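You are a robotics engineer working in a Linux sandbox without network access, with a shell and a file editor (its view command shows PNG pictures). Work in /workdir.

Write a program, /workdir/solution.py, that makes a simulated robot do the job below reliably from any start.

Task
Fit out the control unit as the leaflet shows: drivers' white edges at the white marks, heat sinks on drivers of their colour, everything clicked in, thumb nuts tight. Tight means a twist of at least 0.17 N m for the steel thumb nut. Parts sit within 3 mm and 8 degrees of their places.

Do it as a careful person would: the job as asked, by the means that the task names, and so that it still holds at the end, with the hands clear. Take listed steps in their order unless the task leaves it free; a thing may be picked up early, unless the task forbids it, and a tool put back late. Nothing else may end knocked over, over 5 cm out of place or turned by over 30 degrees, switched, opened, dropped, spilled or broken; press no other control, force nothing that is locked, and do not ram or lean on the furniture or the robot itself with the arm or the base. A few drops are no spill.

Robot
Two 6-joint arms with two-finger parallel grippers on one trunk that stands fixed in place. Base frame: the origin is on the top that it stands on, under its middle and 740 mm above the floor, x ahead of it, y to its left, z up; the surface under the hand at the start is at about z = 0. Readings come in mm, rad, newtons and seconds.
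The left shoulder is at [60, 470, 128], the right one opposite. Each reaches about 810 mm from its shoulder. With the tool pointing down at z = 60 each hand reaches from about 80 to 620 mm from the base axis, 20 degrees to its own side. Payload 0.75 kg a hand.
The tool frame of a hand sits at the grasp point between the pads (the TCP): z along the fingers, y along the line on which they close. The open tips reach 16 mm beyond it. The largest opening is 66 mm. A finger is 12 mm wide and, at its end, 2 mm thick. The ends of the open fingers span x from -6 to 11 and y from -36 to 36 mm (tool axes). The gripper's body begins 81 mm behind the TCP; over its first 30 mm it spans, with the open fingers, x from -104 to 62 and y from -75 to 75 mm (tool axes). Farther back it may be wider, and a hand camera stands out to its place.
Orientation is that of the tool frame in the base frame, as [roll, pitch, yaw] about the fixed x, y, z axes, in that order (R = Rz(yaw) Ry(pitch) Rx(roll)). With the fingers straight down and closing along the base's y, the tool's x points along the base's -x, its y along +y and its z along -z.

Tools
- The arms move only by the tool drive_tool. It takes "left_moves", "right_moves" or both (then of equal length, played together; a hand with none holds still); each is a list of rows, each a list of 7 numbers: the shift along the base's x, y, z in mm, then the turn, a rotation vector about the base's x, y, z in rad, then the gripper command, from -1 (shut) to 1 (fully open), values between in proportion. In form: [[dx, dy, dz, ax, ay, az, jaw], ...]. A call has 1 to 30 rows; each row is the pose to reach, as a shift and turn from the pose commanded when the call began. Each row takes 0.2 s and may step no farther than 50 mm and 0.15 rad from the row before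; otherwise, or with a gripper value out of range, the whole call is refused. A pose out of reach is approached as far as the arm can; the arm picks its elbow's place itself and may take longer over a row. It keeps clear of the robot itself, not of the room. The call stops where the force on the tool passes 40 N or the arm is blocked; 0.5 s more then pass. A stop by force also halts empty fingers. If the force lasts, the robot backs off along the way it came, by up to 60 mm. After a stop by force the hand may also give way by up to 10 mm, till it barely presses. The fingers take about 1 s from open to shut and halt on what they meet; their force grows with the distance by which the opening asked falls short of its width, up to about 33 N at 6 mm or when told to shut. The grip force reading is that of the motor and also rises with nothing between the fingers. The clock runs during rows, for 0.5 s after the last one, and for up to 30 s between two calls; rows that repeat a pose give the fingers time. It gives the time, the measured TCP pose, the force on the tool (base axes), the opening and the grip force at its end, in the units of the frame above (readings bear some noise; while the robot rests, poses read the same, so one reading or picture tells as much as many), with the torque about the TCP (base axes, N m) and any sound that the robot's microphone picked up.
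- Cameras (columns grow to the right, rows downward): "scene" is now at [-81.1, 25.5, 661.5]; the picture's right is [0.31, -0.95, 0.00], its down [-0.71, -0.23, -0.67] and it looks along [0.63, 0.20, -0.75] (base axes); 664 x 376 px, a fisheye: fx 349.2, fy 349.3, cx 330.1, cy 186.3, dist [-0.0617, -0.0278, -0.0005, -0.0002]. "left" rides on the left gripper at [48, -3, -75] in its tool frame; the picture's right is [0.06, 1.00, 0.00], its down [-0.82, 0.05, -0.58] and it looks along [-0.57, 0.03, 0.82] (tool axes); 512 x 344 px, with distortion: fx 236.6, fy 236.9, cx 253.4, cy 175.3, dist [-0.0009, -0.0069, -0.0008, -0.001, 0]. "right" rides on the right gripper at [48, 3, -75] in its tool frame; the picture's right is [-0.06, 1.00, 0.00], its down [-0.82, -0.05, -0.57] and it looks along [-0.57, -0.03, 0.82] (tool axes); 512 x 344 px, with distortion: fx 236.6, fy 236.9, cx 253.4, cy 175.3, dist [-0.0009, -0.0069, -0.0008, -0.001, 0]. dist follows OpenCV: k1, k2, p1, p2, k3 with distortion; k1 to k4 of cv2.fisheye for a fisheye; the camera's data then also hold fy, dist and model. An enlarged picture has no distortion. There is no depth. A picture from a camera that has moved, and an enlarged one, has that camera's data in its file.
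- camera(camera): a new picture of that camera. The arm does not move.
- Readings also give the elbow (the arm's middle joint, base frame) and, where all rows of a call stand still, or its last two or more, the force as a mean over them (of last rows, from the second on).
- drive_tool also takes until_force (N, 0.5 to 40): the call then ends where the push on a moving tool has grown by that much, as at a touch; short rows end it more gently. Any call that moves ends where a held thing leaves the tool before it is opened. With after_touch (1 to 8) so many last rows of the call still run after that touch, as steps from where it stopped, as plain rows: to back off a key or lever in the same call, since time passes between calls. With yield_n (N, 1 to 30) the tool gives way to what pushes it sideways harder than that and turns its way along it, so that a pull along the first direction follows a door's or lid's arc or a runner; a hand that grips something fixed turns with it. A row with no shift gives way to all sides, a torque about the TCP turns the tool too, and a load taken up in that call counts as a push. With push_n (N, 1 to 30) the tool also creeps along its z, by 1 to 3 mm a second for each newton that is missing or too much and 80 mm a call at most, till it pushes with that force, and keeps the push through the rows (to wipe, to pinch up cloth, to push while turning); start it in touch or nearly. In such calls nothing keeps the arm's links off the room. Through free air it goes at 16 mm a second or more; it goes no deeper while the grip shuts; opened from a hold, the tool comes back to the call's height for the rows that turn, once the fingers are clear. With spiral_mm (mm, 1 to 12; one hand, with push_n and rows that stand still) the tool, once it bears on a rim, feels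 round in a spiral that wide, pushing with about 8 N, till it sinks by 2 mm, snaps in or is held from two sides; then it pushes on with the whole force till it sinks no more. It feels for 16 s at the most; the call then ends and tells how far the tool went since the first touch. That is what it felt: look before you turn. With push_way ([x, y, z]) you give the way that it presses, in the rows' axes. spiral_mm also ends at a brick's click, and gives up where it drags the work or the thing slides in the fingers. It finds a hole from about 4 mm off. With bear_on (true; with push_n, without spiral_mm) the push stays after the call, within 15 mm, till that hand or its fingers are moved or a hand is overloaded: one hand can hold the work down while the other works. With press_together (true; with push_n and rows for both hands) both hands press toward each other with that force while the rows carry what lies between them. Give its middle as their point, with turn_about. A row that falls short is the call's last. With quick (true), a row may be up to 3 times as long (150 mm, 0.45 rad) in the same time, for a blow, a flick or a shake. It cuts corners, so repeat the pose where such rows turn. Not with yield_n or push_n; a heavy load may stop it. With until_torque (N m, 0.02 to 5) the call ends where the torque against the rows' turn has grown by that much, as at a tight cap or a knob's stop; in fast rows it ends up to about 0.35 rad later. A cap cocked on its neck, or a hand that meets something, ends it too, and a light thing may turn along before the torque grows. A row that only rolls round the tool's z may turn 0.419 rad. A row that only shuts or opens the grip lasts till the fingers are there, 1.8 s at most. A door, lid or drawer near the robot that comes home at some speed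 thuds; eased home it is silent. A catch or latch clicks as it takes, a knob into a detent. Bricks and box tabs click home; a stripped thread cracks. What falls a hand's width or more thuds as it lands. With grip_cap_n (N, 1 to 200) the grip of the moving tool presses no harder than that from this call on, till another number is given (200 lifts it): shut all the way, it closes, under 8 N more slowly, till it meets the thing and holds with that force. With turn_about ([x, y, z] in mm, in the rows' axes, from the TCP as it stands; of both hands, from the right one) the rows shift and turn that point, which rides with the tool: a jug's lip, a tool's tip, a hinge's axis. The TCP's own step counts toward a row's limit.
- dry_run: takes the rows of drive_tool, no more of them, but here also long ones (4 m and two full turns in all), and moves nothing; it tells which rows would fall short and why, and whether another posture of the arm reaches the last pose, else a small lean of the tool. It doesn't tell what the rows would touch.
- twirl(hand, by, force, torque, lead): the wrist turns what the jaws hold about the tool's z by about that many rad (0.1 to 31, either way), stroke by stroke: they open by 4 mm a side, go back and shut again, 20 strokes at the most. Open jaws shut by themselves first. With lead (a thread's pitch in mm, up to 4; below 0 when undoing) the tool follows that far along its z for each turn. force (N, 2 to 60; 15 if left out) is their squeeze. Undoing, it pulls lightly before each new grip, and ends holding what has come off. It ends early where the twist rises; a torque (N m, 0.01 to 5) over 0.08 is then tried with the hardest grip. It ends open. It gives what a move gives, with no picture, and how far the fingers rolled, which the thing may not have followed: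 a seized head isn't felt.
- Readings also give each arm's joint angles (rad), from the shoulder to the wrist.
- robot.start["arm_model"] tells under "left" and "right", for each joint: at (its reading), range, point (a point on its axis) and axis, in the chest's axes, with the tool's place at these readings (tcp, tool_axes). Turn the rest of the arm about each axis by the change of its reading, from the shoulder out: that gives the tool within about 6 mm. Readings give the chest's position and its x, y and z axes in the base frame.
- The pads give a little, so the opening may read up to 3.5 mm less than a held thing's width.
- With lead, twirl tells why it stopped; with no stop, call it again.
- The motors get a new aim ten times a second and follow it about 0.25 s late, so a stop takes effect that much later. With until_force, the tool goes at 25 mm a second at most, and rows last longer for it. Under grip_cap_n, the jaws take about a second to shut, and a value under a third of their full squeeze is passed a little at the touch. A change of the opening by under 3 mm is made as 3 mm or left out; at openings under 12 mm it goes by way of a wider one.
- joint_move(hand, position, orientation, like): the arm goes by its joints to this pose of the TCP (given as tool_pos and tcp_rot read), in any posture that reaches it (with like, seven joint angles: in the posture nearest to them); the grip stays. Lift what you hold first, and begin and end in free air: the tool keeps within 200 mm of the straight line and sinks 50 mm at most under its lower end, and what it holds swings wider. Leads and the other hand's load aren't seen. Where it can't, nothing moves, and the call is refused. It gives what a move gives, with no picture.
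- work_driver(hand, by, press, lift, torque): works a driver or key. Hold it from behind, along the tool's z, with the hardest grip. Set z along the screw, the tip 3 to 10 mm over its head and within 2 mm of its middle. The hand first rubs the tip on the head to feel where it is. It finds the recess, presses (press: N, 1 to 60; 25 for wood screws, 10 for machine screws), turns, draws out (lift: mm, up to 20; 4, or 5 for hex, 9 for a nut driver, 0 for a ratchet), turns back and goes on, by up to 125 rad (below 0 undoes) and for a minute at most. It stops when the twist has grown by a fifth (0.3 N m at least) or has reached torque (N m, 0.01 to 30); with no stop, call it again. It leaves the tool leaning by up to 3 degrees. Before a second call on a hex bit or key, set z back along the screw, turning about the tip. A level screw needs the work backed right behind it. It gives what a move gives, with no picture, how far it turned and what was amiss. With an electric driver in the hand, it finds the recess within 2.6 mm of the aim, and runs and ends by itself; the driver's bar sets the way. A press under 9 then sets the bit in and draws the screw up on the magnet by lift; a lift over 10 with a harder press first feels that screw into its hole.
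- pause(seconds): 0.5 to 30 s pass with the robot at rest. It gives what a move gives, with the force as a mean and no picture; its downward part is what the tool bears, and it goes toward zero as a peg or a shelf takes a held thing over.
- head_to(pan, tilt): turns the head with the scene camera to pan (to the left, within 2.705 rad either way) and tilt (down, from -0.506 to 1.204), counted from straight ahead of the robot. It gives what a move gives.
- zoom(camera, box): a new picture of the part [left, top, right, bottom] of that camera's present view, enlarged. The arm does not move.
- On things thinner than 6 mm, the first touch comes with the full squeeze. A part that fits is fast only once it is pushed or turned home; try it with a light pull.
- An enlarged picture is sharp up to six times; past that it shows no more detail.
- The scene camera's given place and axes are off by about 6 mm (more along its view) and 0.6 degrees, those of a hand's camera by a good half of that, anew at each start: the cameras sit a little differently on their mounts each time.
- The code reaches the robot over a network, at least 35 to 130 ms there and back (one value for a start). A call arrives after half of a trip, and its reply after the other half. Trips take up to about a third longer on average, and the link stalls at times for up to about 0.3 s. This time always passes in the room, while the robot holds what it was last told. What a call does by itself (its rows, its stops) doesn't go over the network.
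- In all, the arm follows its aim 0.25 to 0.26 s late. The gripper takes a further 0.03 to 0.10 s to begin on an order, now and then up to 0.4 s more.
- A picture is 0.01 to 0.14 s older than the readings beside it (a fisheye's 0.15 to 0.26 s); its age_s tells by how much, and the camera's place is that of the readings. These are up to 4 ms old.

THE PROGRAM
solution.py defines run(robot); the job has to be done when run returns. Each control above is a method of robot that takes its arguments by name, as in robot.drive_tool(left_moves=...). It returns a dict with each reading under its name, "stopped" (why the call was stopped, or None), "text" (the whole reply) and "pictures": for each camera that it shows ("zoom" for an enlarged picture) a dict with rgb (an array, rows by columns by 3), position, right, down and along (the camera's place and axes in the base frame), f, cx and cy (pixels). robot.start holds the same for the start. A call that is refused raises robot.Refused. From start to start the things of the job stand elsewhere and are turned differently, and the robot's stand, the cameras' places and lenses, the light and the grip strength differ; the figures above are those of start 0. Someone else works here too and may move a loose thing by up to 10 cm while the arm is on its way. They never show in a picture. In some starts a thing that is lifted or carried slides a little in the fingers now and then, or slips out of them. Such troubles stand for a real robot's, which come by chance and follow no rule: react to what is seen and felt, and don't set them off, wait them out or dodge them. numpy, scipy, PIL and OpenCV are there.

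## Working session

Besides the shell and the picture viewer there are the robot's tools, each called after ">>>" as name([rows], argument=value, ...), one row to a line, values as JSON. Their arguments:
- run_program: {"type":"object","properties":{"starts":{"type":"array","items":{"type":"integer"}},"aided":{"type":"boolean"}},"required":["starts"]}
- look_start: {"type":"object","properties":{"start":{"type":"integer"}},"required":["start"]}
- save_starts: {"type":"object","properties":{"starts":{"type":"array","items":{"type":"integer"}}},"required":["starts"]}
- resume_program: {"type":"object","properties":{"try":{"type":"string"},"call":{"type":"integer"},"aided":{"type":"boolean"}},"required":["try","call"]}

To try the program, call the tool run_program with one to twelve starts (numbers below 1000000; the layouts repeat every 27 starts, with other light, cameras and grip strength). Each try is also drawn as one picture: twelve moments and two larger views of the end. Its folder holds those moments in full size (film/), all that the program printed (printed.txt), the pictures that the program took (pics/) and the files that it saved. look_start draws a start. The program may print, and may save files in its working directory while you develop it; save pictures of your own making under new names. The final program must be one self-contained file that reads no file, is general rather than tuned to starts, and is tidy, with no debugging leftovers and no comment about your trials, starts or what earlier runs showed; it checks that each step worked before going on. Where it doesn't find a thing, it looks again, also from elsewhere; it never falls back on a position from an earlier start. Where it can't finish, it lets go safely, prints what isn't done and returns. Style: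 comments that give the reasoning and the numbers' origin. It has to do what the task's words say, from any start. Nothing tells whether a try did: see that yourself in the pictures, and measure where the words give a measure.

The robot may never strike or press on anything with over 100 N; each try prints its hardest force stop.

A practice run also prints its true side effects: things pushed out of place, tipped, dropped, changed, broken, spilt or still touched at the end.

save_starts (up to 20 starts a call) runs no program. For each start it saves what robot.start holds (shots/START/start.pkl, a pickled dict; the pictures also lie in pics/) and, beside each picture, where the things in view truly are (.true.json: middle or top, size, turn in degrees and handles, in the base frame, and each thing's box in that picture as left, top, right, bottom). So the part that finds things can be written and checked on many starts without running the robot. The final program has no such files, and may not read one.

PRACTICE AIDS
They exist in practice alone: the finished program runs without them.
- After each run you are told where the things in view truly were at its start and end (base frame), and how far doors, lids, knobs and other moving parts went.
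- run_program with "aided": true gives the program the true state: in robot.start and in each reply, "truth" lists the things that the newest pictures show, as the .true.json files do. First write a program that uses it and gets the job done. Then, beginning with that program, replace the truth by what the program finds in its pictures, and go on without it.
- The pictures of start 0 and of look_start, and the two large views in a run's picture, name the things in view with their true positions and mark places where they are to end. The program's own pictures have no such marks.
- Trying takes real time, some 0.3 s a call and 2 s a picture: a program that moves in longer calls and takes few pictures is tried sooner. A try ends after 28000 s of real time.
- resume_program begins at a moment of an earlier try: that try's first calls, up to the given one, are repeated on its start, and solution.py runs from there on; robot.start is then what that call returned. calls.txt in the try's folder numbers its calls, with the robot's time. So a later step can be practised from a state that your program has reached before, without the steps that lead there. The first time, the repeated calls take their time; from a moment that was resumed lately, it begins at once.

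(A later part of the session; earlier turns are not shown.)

```bash
cd /workdir && ls && wc -l src/* && cat src/70_skills.py
```

```text
__pycache__
build.sh
dev
lg.sh
m.png
m2.png
pics
runs
seq.sh
shots
show_truth.py
solution.py
src
start0
    88 src/10_maths.py
   117 src/20_solids.py
   202 src/30_models.py
   164 src/40_vision.py
   133 src/45_search.py
   348 src/50_arm.py
   142 src/55_survey.py
   205 src/60_room.py
   179 src/65_grasps.py
   504 src/70_skills.py
    83 src/90_job.py
  2165 total

# ------------------------------------------------------------------ seeing, taking and fitting a part

GOOD = 0.45     # least share of its edges that a thing must show to count as seen; true fits show 0.6 to 0.9
NUT_OPENING = 32
NUT_TWIST = 0.17 + 0.025        # N m: the task's twist, and the roll joint's own friction


class Watcher(Planner):
    """Looks at things from close by, with the hands' cameras."""

    def near(self, point, distance, but=None):
        return [(shape, T) for shape, T in self.bodies(but) if shape.distance(carry(inv(T), [point]))[0] < distance]

    def see_loose(self, arm, part, spread, place=None):
        """Finds a loose part within so many mm of where it is thought to be, or of that place."""
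        middle = carry(part.T, part.shape.middle) if place is None else place
        view, hand = arm.look(middle, part.shape.radius + spread + 4), arm.bodies()
        for shape, T in self.racks.items():
            if spread > 15 and nearest(middle[None], [(shape, T)]) < 40:
                others = [(p.shape, p.T) for p in self.parts if p.T is not None and not p.fitted]
                found = fit(view, shape, T, stiffness([6, 6, 1.5, 0.3, 0.3, 2], T[:3, :3]), 6, others + hand, hand)
                log('  rack', found.score, found.count, gap(T, found.T))
                if found.score > GOOD and found.count > 60:
                    self.racks[shape] = flat(*found.T[:2, 3], yaw_of(found.T))
        known, spot = self.near(middle, 100 + spread, but=part), spot_under(middle, self.unit)
        propped = nearest(middle[None], known, 200) < part.shape.radius + max(spread - 20, 5)
        best, standing = None, [(UNIT, self.unit), (LEAFLET, self.leaflet), *self.fitted(), *self.racks.items()]
        for guesses in ([part.T], part.usual_poses(spot), part.any_poses(spot))[spread > 15:]:
            if best and best.score > (0.68 if propped else 0.55):
                break
            sigmas = [4, 4, 4, 12, 12, 12] if propped or best else [4, 4, 1.5, *[0.1 if part.kind == 'nut' else 1] * 2, 10]
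            found = locate(view, part.shape, guesses, spread, sigmas, known, hand, tries=4 + len(guesses) // 30, edges=propped)
            for _ in range(2):
                found.T = fit(view, part.shape, found.T, stiffness(sigmas, found.T[:3, :3]), 1.0, known + hand, hand).T
            still = fit(view, part.shape, found.T, stiffness([0.1] * 6), 0.1, known + hand, hand)
            # A few edges can fit by chance, and nothing lies inside the table or another thing, pins aside.
            points = carry(found.T, part.shape.edge_at[part.shape.edge_at[:, 2] >= 0])
            found.score = still.score * (still.count > 70 and min(points[:, 2].min() + 3, nearest(points, standing)) > -4.5)
            log('  see', part.name, len(guesses), found.score, found.share, carry(found.T, part.shape.middle), 'moved', carry(found.T, part.shape.middle) - middle,
                'tilt', np.arccos(np.abs(found.T[2, :3]).max()) / DEG)
            if best is None or found.score > best.score + 0.04:
                best = found
        if best.score < GOOD or best.share < 0.08:
            return False
        part.T = best.T if part.T is None else part.turned_like(best.T, part.T)
        return True

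    def inspect(self, part, place, spread):
        """Goes and looks for the part within so many mm of a place."""
        place = spot_under(place, self.unit) + [0, 0, 8]
        for arm in sorted(self.arms, key=lambda arm: norm(place - SHOULDER[arm.side])):
            for q in self.viewpoints(arm, place, 140 + part.shape.radius + spread, 1) if arm.held is None else ():
                self.park(self.other(arm))
                arm.open_to(66)
                self.travel(arm, q)
                arm.follow([q] * 3)
                return self.see_loose(arm, part, spread, place)
        return False

    def search(self, part):
        """Looks for a part that the scene camera has missed: where there are hints of it, on the racks and
        the unit, where it shows badly, and at last all over the table."""
        places = [(hint, 45) for hint in part.hints]
        for shape, T in [*self.racks.items(), (UNIT, self.unit)]:
            places += [(carry(T, (x, 0, 0)), 60) for x in (0, 80, -80)]
        grid = [np.array([x, y, 0.0]) for x in range(0, 601, 150) for y in range(-600, 601, 150)]
        last = part.hints[0] if part.hints else np.zeros(3)
        places += [(place, 90) for place in sorted(grid, key=lambda place: norm(place - last)) if nearest(place[None], self.fixed) > 0]
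        if not any(self.inspect(part, place, spread) for place, spread in places):
            raise Trouble(f'the {part.name} is nowhere to be seen')

    def see_held(self, arm, view=None):
        """Finds how the part sits between the fingers. It may have slid along the pads and turned about the line between them."""
        part, T, hand = arm.held, arm.T, arm.bodies()[:1]
        view = view or arm.look(carry(T @ arm.grip, part.shape.corners), 10)
        expected, known = T @ arm.taken, self.near(T[:3, 3], 150) + hand
        if part.kind == 'nut':
            # Its knurls blur its size, so the picture only tells its direction. On the tool's axis, that gives its depth.
            found = fit(view, part.shape, expected, stiffness([0.05, 0.05, 3, 0.1, 0.1, 0.1]), 2.0, known, hand)
            log('  held nut', found.score, found.count, gap(expected, found.T))
            if found.score < 0.2 or (arm.grip is not arm.taken and norm(gap(T @ arm.grip, found.T)[:3]) > 1.3):
                arm.grasp = arm.grasp._replace(cost=CARRY_ONLY)
            arm.grip = inv(T) @ found.T
            return
        prior = stiffness([1.5, 0.7, 0.8, 1.5, 3, 1.5], arm.taken[:3, :3])

        def turned(angle):
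            return T @ shift(*TIP) @ pose(ry(angle * DEG)) @ shift(*-TIP) @ arm.taken

        # Seen from one side, a pose that is turned and nearer fits almost as well as the true one. So each look
        # starts afresh from the grip as it was taken, and another grip has to fit clearly better.
        best = fit(view, part.shape, expected, prior, 1.2, known, hand)
        log('  held', part.name, best.score, best.count, gap(inv(arm.taken), inv(best.T) @ T) / [1, 1, 1, DEG, DEG, DEG], 'opening', arm.opening)
        before = fit(view, part.shape, T @ arm.grip, stiffness([0.03] * 6), 0.1, known, hand)
        log('   before', before.score)
        if arm.grip is not arm.taken and before.score > best.score - 0.03:
            best = before
        if best.score < 0.6:
            fits = [fit(view, part.shape, turned(a), prior / 4, 2.5, known, hand, expected) for a in (0, -7, 7)]
            fits.append(locate(view, part.shape, [turned(a) for a in range(-40, 41, 8)], 8, [3, 3, 3, 6, 6, 6], known, hand, level=False))
            again = max((fit(view, part.shape, found.T, prior, 1.0, known, hand) for found in fits), key=lambda f: f.score)
            log('  held again', again.score, again.count, gap(inv(arm.taken), inv(again.T) @ T) / [1, 1, 1, DEG, DEG, DEG])
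            if again.score > max(best.score + 0.15, 0.5) and again.count > 0.6 * best.count:
                best = again
                arm.hold(part, arm.grasp, part.turned_like(inv(T) @ best.T, arm.taken))
        arm.grip = part.turned_like(inv(T) @ best.T, arm.taken) if best.score > 0.25 else arm.taken

    def see_unit(self, arm, view):
        """Finds the unit from the piece of it in the view."""
        expected, hand = flat(*self.unit[:2, 3], yaw_of(self.unit)), arm.bodies()
        found = fit(view, UNIT, self.unit, stiffness([3, 3, 0.7, 0.2, 0.2, 1]), 2.5, self.fitted() + hand, hand, expected, 1000)
        if found.score < 0.55:
            again = fit(view, UNIT, self.unit, stiffness([8, 8, 2, 0.5, 0.5, 3]), 8, self.fitted() + hand, hand, expected, 1000)
            found = max(found, again, key=lambda f: f.score)
        log('  unit', found.score, found.count, gap(self.unit, found.T) / [1, 1, 1, DEG, DEG, DEG], 'z', found.T[2, 3])
        if found.score < 0.35:
            raise Lost('the unit is not where it was')
        self.unit = found.T

    def see_seated(self, arm, part, seat):
        """The pose of a part that was let go of in its seat, or None if it isn't near there."""
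        view = arm.look(carry(self.unit @ seat, part.shape.corners), 16)
        self.see_unit(arm, view)
        hand = arm.bodies()
        others = [(UNIT, self.unit), *self.fitted(), *hand]
        lean = min(5 * DEG, 3 / part.shape.radius)
        starts = [shift(z=height) for height in (0, 2.5, part.rim)] + [shift(z=1) @ pose(R(side * lean)) for R in (rx, ry) for side in SIDES]
        fits = [fit(view, part.shape, self.unit @ seat @ start, stiffness([1, 1, 1.5, 3, 3, 3]), 1.5, others, hand) for start in starts]
        # Seen from one side, other poses fit nearly as well as the true one; they have to fit clearly better than the seat.
        found = max(fits, key=lambda f: f.score + 0.08 * (f is fits[0]))
        log('   seated scores', np.array([f.score for f in fits]))
        log('  seated', part.name, found.score, found.count, gap(self.unit @ seat, found.T) / [1, 1, 1, DEG, DEG, DEG])
        return found.T if found.score > 0.4 else None

    def nut_height(self, arm, part):
        """How far above the bridge a nut stands on its stud."""
        view = arm.look(carry(self.unit @ part.seat, (0, 0, NUT_TOP)), 45)
        self.see_unit(arm, view)
        seat, hand = self.unit @ part.seat, arm.bodies()
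        found = max((fit(view, part.shape, seat @ shift(z=height), stiffness([0.2, 0.2, 3, 0.1, 0.1, 0.1]), 1.5,
                         [(UNIT, self.unit), *self.fitted(), *hand], hand) for height in (0, 3, 6)), key=lambda f: f.score)
        log('  nut height', found.score, gap(seat, found.T))
        if found.score < 0.2:
            part.on_stud = False
            raise Lost(f'the {part.name} is not on its stud')
        return gap(seat, found.T)[2]


class Worker(Watcher):
    """Handles the parts."""

    def close_on(self, arm, part, T, grasp, look):
        """Brings the open fingers round the part at T and shuts them. look() gives its pose from close by."""
        # The tips stop 6 mm short of the part's nearest corner for the last look.
        short = TIP[2] - carry(inv(grasp.T), part.shape.corners[np.linalg.norm(part.shape.corners - grasp.T[:3, 3], axis=1) < 50])[:, 2].min(initial=0) + 6
        for _ in range(3):
            way = (T @ grasp.T)[:3, 2]
            arm.settle(pulled_back(T @ grasp.T, short), way)
            T = look()
            miss = gap(arm.T @ shift(*TIP), pulled_back(T @ grasp.T, short) @ shift(*TIP))
            if norm(miss[:2]) < 3.0 and norm(miss[3:5]) < 4 * DEG and abs(miss[5]) < 6 * DEG:
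                break
        target, opening = T @ grasp.T, arm.opening

        def to_go():
            return (carry(target, TIP) - carry(arm.T, TIP)) @ way

        arm.trim(target, way, TIP, 15, 0.7)
        for spare in (3.0, 0.3):
            arm.steer(target, way, TIP, max(to_go() - spare, 0))
        if to_go() > 1.2:
            arm.steer(target, way, TIP, min(to_go(), 3))
        arm.trim(target, way, TIP, 15, 1.3)
        log('  at part', gap(T @ grasp.T, arm.T) / [1, 1, 1, DEG, DEG, DEG], arm.reading('force'))
        if to_go() > 2.5:
            self.let_go(arm, opening, -way)
            raise Trouble(f'the fingers do not get round the {part.name}')
        arm.open_to(0)
        log('  shut', arm.opening, arm.reading('gripper_force'), gap(T @ grasp.T, arm.T) / [1, 1, 1, DEG, DEG, DEG])
        # The pads give by up to 3.5 mm.
        if not max(grasp.width - (4.5 if grasp.cost < ASIDE_ONLY else 12), 1.5) < arm.opening < grasp.width + 2:
            shut = arm.opening
            self.let_go(arm, opening, -way)
            raise Trouble(f'the fingers shut to {shut} mm on the {part.name}')
        arm.hold(part, grasp, inv(arm.T) @ T)

    def approach(self, option, part):
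        """Goes to where the option begins and looks at the part. Tells whether the option is still good."""
        arm, grasp = option.arm, option.grasp
        part.T = option.T
        self.park(self.other(arm))
        arm.open_to(min(option.opening + 20, 66))
        self.travel(arm, arm.solve(arm.within_reach(pulled_back(part.T @ grasp.T, 45))))
        arm.follow([arm.aim] * 2)
        if not self.see_loose(arm, part, 25):
            raise Lost(f'the {part.name} is not where it was')
        again = self.options(arm, part, [part.T], [grasp], 8)
        return bool(again) and again[0].cost < option.cost + 4 and norm(gap(option.T, part.T)[3:]) < 20 * DEG

    def take(self, option, part):
        arm = option.arm

        def look():
            if not self.see_loose(arm, part, 4):
                raise Lost(f'the {part.name} is not where it was')
            return part.T

        part.failures[arm.side, option.grasp.number] += 1
        arm.open_to(option.opening)
        self.close_on(arm, part, part.T, option.grasp, look)
        if part.kind == 'nut' and option.grasp.cost < CARRY_ONLY:
            self.centre(arm)
        start = arm.T
        arm.glide([shift(z=z) @ start for z in (2, 5, 9, 15, 25)])
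        part.failures[arm.side, option.grasp.number] -= 1
        self.see_held(arm)

    def roll_room(self, arm, angles, opening, bodies):
        """The least room that the hand has at these angles of its roll joint."""
        return min(min(self.clearance(arm, np.r_[arm.q[:5], angle], opening, bodies)) for angle in angles)

    def centre(self, arm):
        """Grips a nut that stands on the table again, a quarter turn on. That pushes it onto the axis of the wrist."""
        part, bodies, start, depth = arm.held, self.bodies(), arm.aim, arm.grip[2, 3]
        turns = [turn for turn in (np.pi / 2, -np.pi / 2) if abs(start[5] + turn) < HIGHEST[5]]
        turn = max(turns, key=lambda turn: self.roll_room(arm, start[5] + np.linspace(0, turn, 7), NUT_OPENING, bodies))
        if self.roll_room(arm, start[5] + np.linspace(0, turn, 7), NUT_OPENING, bodies) < 0.5:
            arm.grasp = arm.grasp._replace(cost=CARRY_ONLY)
            return
        arm.open_to(NUT_OPENING)
        arm.roll_to(start[5] + turn)
        arm.open_to(0)
        arm.hold(part, arm.grasp, pose(arm.grip[:3, :3], (-arm.flange[0, 3], 0, depth)))

    def let_go(self, arm, opening, way):
        """Opens the fingers and draws them off along way."""
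        arm.held = None
        arm.open_to(opening)
        start = arm.T
        arm.glide([shift(*way * d) @ start for d in (2, 5, 9, 15, 25, 40, 40)])
        arm.rested()

    def lay_down(self, option):
        arm, part = option.arm, option.arm.held

        def target(height):
            return shift(z=height) @ option.T @ inv(arm.grip)

        def lowest():
            return min(carry(arm.T @ arm.grip, part.shape.corners)[:, 2].min(), carry(arm.T, hand_points(round(arm.opening))[0])[:, 2].min())

        self.park(self.other(arm))
        self.travel(arm, arm.solve(arm.within_reach(target(30))))
        arm.settle(target(10), -UP)
        self.see_held(arm)
        for spare in (3, 0):
            start = arm.T
            arm.glide([shift(z=-d * max(lowest() - spare, 0)) @ start for d in (0.5, 1)])
        part.T = part.resting(option.T[:3, :3], carry(arm.T @ arm.grip, part.shape.middle) * [1, 1, 0])
        self.let_go(arm, option.opening, UP)

    def hand_over(self, giver, meeting, option):
        """The other hand takes the part from the giver at the meeting pose, by the option's grasp."""
        part, taker, grasp = giver.held, option.arm, option.grasp
        error = EYE     # the two arms' calibrations differ by a little

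        def look(spread):
            nonlocal error
            giver.check(self.link.last)
            expected = error @ giver.T @ giver.grip
            view, own = taker.look(carry(expected, part.shape.middle), part.shape.radius + spread + 8), taker.bodies()
            theirs, held = giver.bodies()
            found = fit(view, theirs[0], error @ theirs[1], stiffness([spread] * 3 + [0.5] * 3), spread, [(part.shape, expected), *own], own)
            log('  giver', found.score, found.count, gap(error @ theirs[1], found.T) / [1, 1, 1, DEG, DEG, DEG])
            if found.score > 0.35:
                error = found.T @ inv(theirs[1])
            hands = [(theirs[0], error @ theirs[1]), *own]
            found = fit(view, part.shape, error @ held[1], stiffness([1, 1, 1, 1.5, 1.5, 1.5]), 2, hands, hands)
            log('  given', found.score, found.count, gap(error @ held[1], found.T) / [1, 1, 1, DEG, DEG, DEG])
            if found.score < 0.3:
                raise Trouble(f'the {taker.side} hand does not see the {part.name}')
            return found.T

        self.park(taker)
        self.travel(giver, giver.solve(meeting @ inv(giver.grip)))
        giver.follow([giver.aim] * 3)
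        self.see_held(giver)
        taker.open_to(max(grasp.width + 12, 15))
        T = giver.T @ giver.grip
        self.travel(taker, taker.solve(pulled_back(T @ grasp.T, 55)))
        taker.follow([taker.aim] * 2)
        self.close_on(taker, part, look(6), grasp, lambda: look(2))
        self.let_go(giver, giver.grasp.width + 12, -giver.T[:3, 2])
        taker.glide([pulled_back(taker.T, d) for d in (5, 15, 30)])
        self.see_held(taker)

    def line_up(self, arm, seat):
        """Brings the held part to where a dip takes it into the mouth of its seat, which is given in the unit's frame."""
        part, mouth = arm.held, max(arm.held.rim - 1, 0)

        def target(height):
            return self.unit @ shift(z=height) @ seat @ inv(arm.grip)

        def miss():
            q = arm.dipped(arm.q, arm.grip[:3, 3], carry(self.unit @ seat, (0, 0, mouth))[2])
            log('  miss', gap(self.unit @ shift(z=mouth) @ seat, arm.place(q) @ arm.grip) / [1, 1, 1, DEG, DEG, DEG], self.height(arm, seat) - part.rim)
            return gap(self.unit @ shift(z=mouth) @ seat, arm.place(q) @ arm.grip)

        self.park(self.other(arm))
        self.travel(arm, arm.solve(arm.within_reach(target(part.rim + 33))))
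        for turn in range(5):
            off = miss()
            if not turn or norm(off[:2]) > 3.5 or norm(off[3:5]) > (1 + 0.5 * turn) * DEG or self.height(arm, seat) < part.rim + 2:
                level = carry(self.unit @ seat, (0, 0, part.rim + 7))[2]
                arm.settle(arm.place(arm.dipped(arm.solve(target(mouth)), arm.grip[:3, 3], level)), -UP)
            arm.trim(target(mouth), -UP, arm.grip[:3, 3], part.shape.radius, 0.35 if turn else 1, self.height(arm, seat) - mouth)
            view = arm.look(carry(self.unit @ seat, [(0, 0, 0), (0, 0, part.rim + 20)]), part.shape.radius + 16)
            self.see_unit(arm, view)
            self.see_held(arm, view)
            if not self.still_fits(arm, seat):
                raise Trouble(f'the {part.name} has slid in the fingers')
            off = miss()
            if norm(off[:2]) + abs(off[5]) * part.shape.radius < 0.8 and norm(off[3:5]) < (1.5 + 0.5 * turn) * DEG:
                return

    def still_fits(self, arm, seat):
        """Whether the part can be set in as it is now held; the last 2.5 mm can be pressed afterwards."""
        height = arm.held.rim if arm.held.kind == 'nut' else 2.5
        return arm.grasp.cost < CARRY_ONLY and self.options(arm, arm.held, [self.unit @ shift(z=height) @ seat],
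                                                            [arm.grasp._replace(T=inv(arm.grip))], arm.held.rim + 5.5 - height)

    def press(self, arm, point, forces):
        """Presses down with that point of the tool, harder step by step, until something snaps."""
        heard = len(self.link.sounds)
        for force in forces:
            try:
                arm.follow([arm.q + SHOULDER_JOINT * friction(arm.q) + arm.leaning(-UP * force, carry(arm.T, point))] * 3)
            except Stopped:
                break
            log('    press', force, arm.reading('force'), carry(arm.T, TIP))
            if self.link.snapped(heard) or norm(arm.reading('force')) > 35:
                break

    def height(self, arm, seat):
        return gap(self.unit @ seat, arm.T @ arm.grip)[2]

    def feel_in(self, arm, seat):
        """Lowers the part past the rim of its seat, and feels round for the way in if it bears on the rim."""
        heard, rim, point = len(self.link.sounds), arm.held.rim, arm.grip[:3, 3]
        sinking = 1.1 if arm.held.kind == 'nut' else 2.2        # a nut meets its thread 3 mm down, the others go deeper

        def outside():
            log('  height', gap(self.unit @ seat, arm.T @ arm.grip) / [1, 1, 1, DEG, DEG, DEG], arm.reading('force'))
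            return rim and self.height(arm, seat) > rim - sinking and not self.link.snapped(heard)

        arm.dip(point, max(self.height(arm, seat) - rim, 0), 4)
        if outside() or not rim:
            arm.dip(point, 0, 6)
        if outside():
            self.press(arm, point, (8,))
        if outside():
            arm.relax()
            try:
                log('SPIRAL', arm.follow([arm.aim] * 2, push_n=8, spiral_mm=3, push_way=[0, 0, -1])['text'][:300].split('left_tool')[0])
            except Stopped:
                pass
        return not outside()

    def click_in(self, option, seat):
        arm, part, heard = option.arm, option.arm.held, len(self.link.sounds)
        self.feel_in(arm, seat)
        if not self.link.snapped(heard):
            self.press(arm, arm.grip[:3, 3], (8, 13, 18, 22, 26, 30))
        arm.relax()
        log('  height', gap(self.unit @ seat, arm.T @ arm.grip) / [1, 1, 1, DEG, DEG, DEG], arm.reading('force'))
        part.T = self.unit @ seat
        self.let_go(arm, option.opening, UP)
        log('  sounds', self.link.sounds[heard:])
        self.finish(arm, part, seat, heard)

    def finish(self, arm, part, seat, heard):
        """Checks a part that was let go of in its seat, and presses it home if it has not clicked or is not level."""
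        for turn in range(4):
            T, clicked = self.see_seated(arm, part, seat), self.link.snapped(heard)
            part.T = self.unit @ seat if T is None else T
            off = gap(self.unit @ seat, part.T)
            if clicked and T is not None and norm(off[:3]) < (2, 2.5, 3, 3)[turn] and norm(off[3:]) < (4.5, 6, 8, 8)[turn] * DEG:
                part.fitted = True
                return
            pokes = [o for a in self.arms for o in self.options(a, part, [self.unit @ seat], pokes_of(part, off[3:]), 12)]
            if turn == 3 or not pokes or norm(off[:2]) > 2.5 or off[2] > max(part.rim - 1, 3.5):
                break
            arm = self.poke(min(pokes, key=lambda o: o.cost + 5 * (o.arm is not arm)), off[2], 14 if clicked else 30)
        raise Trouble(f'the {part.name} has not clicked in')

    def poke(self, option, height, force):
        """Presses down, with the shut fingertips, a part that stands so much too high."""
        arm, target = option.arm, shift(z=height) @ option.T @ option.grasp.T

        def drop():
            return (carry(arm.T, TIP) - carry(target, TIP))[2]

        self.park(self.other(arm))
        self.travel(arm, arm.solve(arm.within_reach(shift(z=30) @ target)))
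        arm.open_to(0)
        arm.settle(shift(z=8) @ target, -UP)
        arm.trim(target, -UP, TIP, 5, 0.5, drop())
        arm.dip(TIP, drop(), 5)
        self.press(arm, TIP, range(8, force + 3, 6))
        arm.relax()
        self.let_go(arm, 0, UP)
        arm.open_to(36)
        return arm

    def set_on_studs(self, option, seat):
        arm, part = option.arm, option.arm.held
        self.feel_in(arm, seat)
        for _ in range(5):
            arm.steer(self.unit @ seat @ inv(arm.grip), -UP, arm.grip[:3, 3], np.clip(self.height(arm, seat) + 1, 0, 5))
            log('  height', gap(self.unit @ seat, arm.T @ arm.grip) / [1, 1, 1, DEG, DEG, DEG], arm.reading('force'))
        self.press(arm, arm.grip[:3, 3], (4, 8))
        arm.relax()
        part.T = self.unit @ seat
        self.let_go(arm, option.opening, UP)
        T = self.see_seated(arm, part, seat)
        if T is None or np.abs(carry(inv(part.T) @ T, part.shape.corners) - part.shape.corners).max() > 3:
            part.T = part.T if T is None else T
            raise Trouble(f'the {part.name} has not gone down on the studs')
        part.fitted = True

    def screw_on(self, option, seat):
        arm, part = option.arm, option.arm.held
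        if not self.feel_in(arm, seat):
            raise Trouble(f'the {part.name} does not go onto its stud')
        arm.held, part.T, part.on_stud = None, None, True
        self.tighten(arm, part)

    def reach_for(self, part):
        """Takes hold again of a nut that is on its stud, and tells with which arm."""
        option = self.fittings(part)[0]
        arm, seat = option.arm, inv(self.unit) @ option.T
        self.park(self.other(arm))
        arm.open_to(NUT_OPENING + 6)
        for height in (45, 22):
            target = self.unit @ shift(z=height) @ seat @ option.grasp.T
            self.travel(arm, arm.solve(arm.within_reach(target)))
            arm.follow([arm.aim] * 2)
            self.see_unit(arm, arm.look(target[:3, 3] - UP * height, 40))
        target, point = self.unit @ seat @ option.grasp.T, TIP * [0, 0, 1]
        arm.trim(target, -UP, point, 15, 0.5, 20)
        arm.dip(point, carry(arm.T, point)[2] - carry(self.unit @ seat, (0, 0, 6))[2], 0)
        arm.open_to(0)
        return arm

    def tighten(self, arm, part):
        """Runs the nut down with the roll joint alone, while the other joints stay stuck where they are. Strokes of
        three quarters of a turn, or of one where there is no room, make each grip square to the last: so the
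        fingers keep the hand centred. The pads slip at about 0.25 N m, and that is the twist the nut gets."""
        def tips():
            return carry(inv(self.unit @ part.seat) @ arm.T, TIP)[2]

        def twist(angle, **options):
            try:
                arm.roll_to(angle, **options)
            except Stopped as stop:
                if 'force' in str(stop):
                    raise
                return True
            return False

        around = [(LEAFLET, self.leaflet), (HAND_BODY, self.other(arm).T)]
        strokes = [(-0.75 * np.pi, 0.75 * np.pi)] + [(arm.q[5] + a, arm.q[5] + a + np.pi / 2) for a in np.linspace(-np.pi / 2, 0, 5)]
        first, last = max(strokes, key=lambda s: min(self.roll_room(arm, np.linspace(s[0], s[1] + 0.3, 20), NUT_OPENING, around), 6) - 9 * (max(s[1], -s[0]) > 2.6))
        seated = []
        # Its M6 thread goes 1 mm a turn, and has 6 mm to go.
        for _ in range(round(10 * 2 * np.pi / (last - first))):
            if not 19 < arm.opening < 26:
                raise Trouble(f'the fingers have lost the {part.name}')
            # Unless the hand leans on it, the nut draws the light unit up off the table.
            arm.dip(TIP, 0, 4)
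            if twist(max(last, arm.q[5]), until_torque=0.15) or seated:
                arm.dip(TIP, 0, 6)
                torques = []
                for _ in range(4):
                    twist(arm.aim[5] + 0.04)
                    torques.append(self.link.do('pause', seconds=0.5)[f'{arm.side}_ft_torque'] @ arm.T[:3, 2])
                log('  torques', np.array(torques))
                seated = seated + [np.mean(torques)] if np.mean(torques) > 0.13 else []
            log('  stroke', tips(), carry(inv(self.unit @ part.seat) @ arm.T, [0, 0, 16])[:2], arm.q[5], arm.opening)
            arm.relax()
            if len(seated) >= (2 if max(seated, default=0) > NUT_TWIST else 5):
                break
            arm.open_to(NUT_OPENING)
            arm.roll_to(max(first, arm.q[5] - np.pi / 2) if seated else first)
            # The tips must stay off the bridge, or their rubbing would be felt as the nut's.
            for _ in range(3):
                if not 4 < tips() < 8:
                    arm.dip(TIP, tips() - 6, 0)
            arm.open_to(0)
        self.let_go(arm, NUT_OPENING + 6, UP)
        if max(seated, default=0) < NUT_TWIST or self.nut_height(arm, part) > 2:
            raise Trouble(f'the {part.name} is not tight')
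        part.fitted = True
```

```bash
cd /workdir && cat src/90_job.py && cat dev/harness.py && cat seq.sh build.sh lg.sh dev/sub.py
```

```text
# ------------------------------------------------------------------ the job

class Job(Worker):
    def plan(self, part):
        """A route to the part's seat, or else a detour that begins with its first entry, or None."""
        fittings = self.fittings(part)
        return self.route(part, self.takings(part, part.T), fittings) or self.detour(part, self.takings(part, part.T, np.inf), fittings)

    def fetch(self, part):
        """Takes the part up, and passes it on if it has to be turned."""
        plan = None if part.T is None else self.plan(part)
        if plan is None:
            if part.T is None or not self.inspect(part, carry(part.T, part.shape.middle), 25):
                self.search(part)
            plan = self.plan(part)
        for _ in range(3):
            if plan is None:
                raise Trouble(f'no hand can take the {part.name} where it lies')
            log('PLAN', part.name, len(plan), plan[0].arm.side, plan[0].grasp.axis, plan[0].grasp.cost, plan[0].cost, plan[-1].arm.side, plan[-1].grasp.cost, plan[-1].cost)
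            if self.approach(plan[0], part):
                break
            plan = self.plan(part)
        else:
            raise Trouble(f'the {part.name} looks different from each side')
        self.take(plan[0], part)
        if len(plan) == 2:
            self.put_aside(plan[0].arm)
        elif plan[1] is not None:
            self.hand_over(plan[0].arm, plan[1], plan[2])

    def put_aside(self, arm):
        """Lays the held part down where it can be taken better."""
        part = arm.held
        held = Option(0, arm, arm.grasp._replace(T=inv(arm.grip)), arm.T @ arm.grip, arm.opening)
        detour = self.detour(part, [held], self.fittings(part))
        if detour is None:
            raise Trouble(f'there is no room to lay the {part.name} down')
        log('ASIDE', part.name, detour[1].T[:3, 3])
        self.lay_down(detour[1])

    def deliver(self, arm):
        """Fits the held part if the way it is held allows that."""
        part = arm.held
        fittings = [option for option in self.fittings(part) if option.arm is arm and option.grasp.number == arm.grasp.number
                    and self.still_fits(arm, inv(self.unit) @ option.T)]
        if not fittings:
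            return self.put_aside(arm)
        seat = inv(self.unit) @ fittings[0].T
        self.line_up(arm, seat)
        {'bridge': self.set_on_studs, 'nut': self.screw_on}.get(part.kind, self.click_in)(fittings[0], seat)

    def back_off(self):
        """After a mishap, takes both hands away from whatever they may be touching."""
        for arm in sorted(self.arms, key=lambda arm: arm.held is not None):
            arm.relax()
            if arm.T[2, 3] < 230:
                start = arm.T
                way = UP if arm.held else -start[:3, 2]
                arm.glide([shift(*way * d) @ start for d in (3, 8, 15, 30, 30)])
            arm.rested()

    def install(self, part):
        mishap = None
        for _ in range(10):
            try:
                if mishap:
                    self.back_off()
                    if isinstance(mishap, Lost) or (part.T is None and not self.holder(part)):
                        self.survey()
                    mishap = None
                if part.on_stud:
                    self.tighten(self.reach_for(part), part)
                elif not self.holder(part):
                    self.fetch(part)
                if self.holder(part):
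                    self.deliver(self.holder(part))
            except Trouble as trouble:
                log('TROUBLE', trouble)
                mishap = trouble
            if part.fitted:
                return
        raise mishap or Trouble(f'the {part.name} cannot be brought to its place')

# ======== dev harness
import pickle, base64, time, traceback, zlib
np.set_printoptions(precision=2,suppress=True,linewidth=200)
LAST=[0]; LIMIT=[300]; CALLS=[0]; MOVES=[]; VIEWS=[]; ROOM=[None]
def log(*a):
    print(f'[{CALLS[0]}]',*[np.round(x,2) if isinstance(x,(float,np.floating)) else x for x in a],flush=True)
class Counting:
    def __init__(s,r): s._r=r; s.start=r.start; s.Refused=r.Refused
    def __getattr__(s,n):
        f=getattr(s._r,n)
        def g(**k):
            CALLS[0]+=1; r=f(**k)
            if r.get('stopped'): log('STOPPED',n,r['stopped'][:130])
            t=r.get('text','') if n!='dry_run' else ''
            if CALLS[0]-LAST[0]>LIMIT[0]: raise SystemError('dev limit')
            if r.get('heard'): log('HEARD',r['heard'])
            if 'short' in t: log('TEXT',[l[-110:] for l in t.split('\n') if 'short' in l])
            if r.get('truth'): TRUTH.update({t['name']:t for t in r['truth']})
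            return r
        return g
TRUTH={}
_follow=Arm.follow
def follow(self,aims,**o):
    r=_follow(self,aims,**o); MOVES.append((CALLS[0],self.side,self.aim.copy(),self.q.copy(),self.lead.copy(),self.reading('force'),self.offsets)); return r
Arm.follow=follow
_look=Arm.look
def look(self,*a,**k):
    v=_look(self,*a,**k); v.call=CALLS[0]
    VIEWS.append(dict(call=CALLS[0],side=self.side,T=v.T,tool=self.T,opening=self.opening,tint=self.tint,held=self.held and ROOM[0].parts.index(self.held),grip=self.grip,unit=ROOM[0].unit,f=v.f,c=v.centre)); return v
Arm.look=look
SH={'fuse':FUSE_RACK,'driver':DRIVER_RACK}
def state(room):
    d={k:v for k,v in room.__dict__.items() if k not in('link','arms','parts','racks','fixed')}
    d['racks']={k:room.racks[v] for k,v in SH.items() if v in room.racks}
    d['parts']=[{k:v for k,v in p.__dict__.items() if k!='shape'} for p in room.parts]
    d['arms']=[dict({k:v for k,v in a.__dict__.items() if k not in('link','lens','held','grasp')},held=a.held and room.parts.index(a.held),
                    grasp=getattr(a,'grasp',None) and tuple(a.grasp),lens={k:v for k,v in a.lens.items() if k!='rgb'}) for a in room.arms]
    d['call']=CALLS[0]; return d
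def checkpoint(room,name=''):
    for t in TRUTH.values():
        if name and name.split()[0] in t['name']+' white black orange'*(t['name'] in('relay','square fan','fan bridge')) and name.split()[-1] in t['name']: log('TRUE',t['name'],carry(inv(room.unit),t['centre']),'yaw',round(wrap(t['yaw']*DEG-yaw_of(room.unit))/DEG),'tilt',t['tilt'])
    LAST[0]=CALLS[0]; pickle.dump(state(room),open(f'state_{CALLS[0]}.pkl','wb')); log('CHECKPOINT',name)
def truly(room,side,word):
    r=room.link.robot.camera(camera=side)
    for t in r.get('truth',[]):
        if (word in t['name'] and t['centre'][2]>30) or t['name']=='control unit': log('TRUE',t['name'],t['centre'],t['yaw'],'tilt',t['tilt'],t.get('foot_top_z'))
def restore(cls,robot,d):
    room=cls.__new__(cls); room.link=Link(robot); room.parts=parts_in_order(); LAST[0]=CALLS[0]=d['call']
    room.fixed=[(ARM_BASE, shift(*place[:2])) for place in SHOULDER.values()] + [(HEAD_POST, EYE)]
    room.__dict__.update({k:v for k,v in d.items() if k not in('arms','parts','racks','call')}); room.racks={SH[k]:v for k,v in d['racks'].items()}
    for p,e in zip(room.parts,d['parts']): p.__dict__.update({k:v for k,v in e.items() if k not in("seat","rim")})
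    room.arms=[]
    for e in d['arms']:
        a=Arm.__new__(Arm); a.__dict__.update(e); a.link=room.link; a.lens=dict(e['lens'],rgb=np.zeros((344,512,3),'u1')); a.held=None if e['held'] is None else room.parts[e['held']]
        if e.get('grasp'): a.grasp=Grasp(*e['grasp'])
        room.arms.append(a)
    return room
def harness(robot,cls,body):
    robot=Counting(robot); t0=time.time()
    try:
        if STATE: room=ROOM[0]=restore(cls,robot,pickle.loads(base64.b64decode(STATE)))
        else:
            room=ROOM[0]=cls(robot); room.set_up(); room.link.do('pause',seconds=.5); checkpoint(room,'set up')
        body(room)
    except Exception: print("EXC",[l.strip() for l in traceback.format_exc().split("\n") if l.startswith("  File") or (l and l[0]!=" ")][-7:])
    pickle.dump(dict(moves=MOVES,views=VIEWS),open('dev.pkl','wb')); log('END real',time.time()-t0,'cpu',time.process_time(),'sim',room.link.last['t'])
#!/bin/bash
# seq.sh "order" [state]
cd /workdir; (echo "ORDER=$1"; cat dev/x_seq.py) > /tmp/x_seq.py; ./build.sh /tmp/x_seq.py $2
#!/bin/bash
# build.sh experiment.py [state.pkl]: src + harness + experiment -> solution.py
cd /workdir; cat src/[0-9]*.py dev/harness.py > solution.py
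if [ -n "$2" ]; then echo "STATE='$(base64 -w0 $2)'" >> solution.py; else echo "STATE=None" >> solution.py; fi
cat $1 >> solution.py; python3 -m py_compile solution.py && wc -l solution.py
#!/bin/bash
# lg.sh run from to [regex]
awk -v a=$2 -v b=$3 '{n=substr($1,2)+0; if ($1 !~ /^\[/ || (n>=a && n<=b)) print}' runs/$1*/printed.txt | grep -E "${4:-.}" | grep -vE "rested|travel|settle|would fall short" | sed -E 's/ +/ /g; s/\[ /[/g; s/ \]/]/g' | cut -c1-${W:-170}
def sub(f,a,b,n=1):
    import glob
    f=glob.glob(f'/workdir/src/{f}*')[0] if f.isdigit() else f
    s=open(f).read(); assert s.count(a)>=1,(f,a); assert n==0 or s.count(a)==1,('many',f,a); open(f,'w').write(s.replace(a,b))
```

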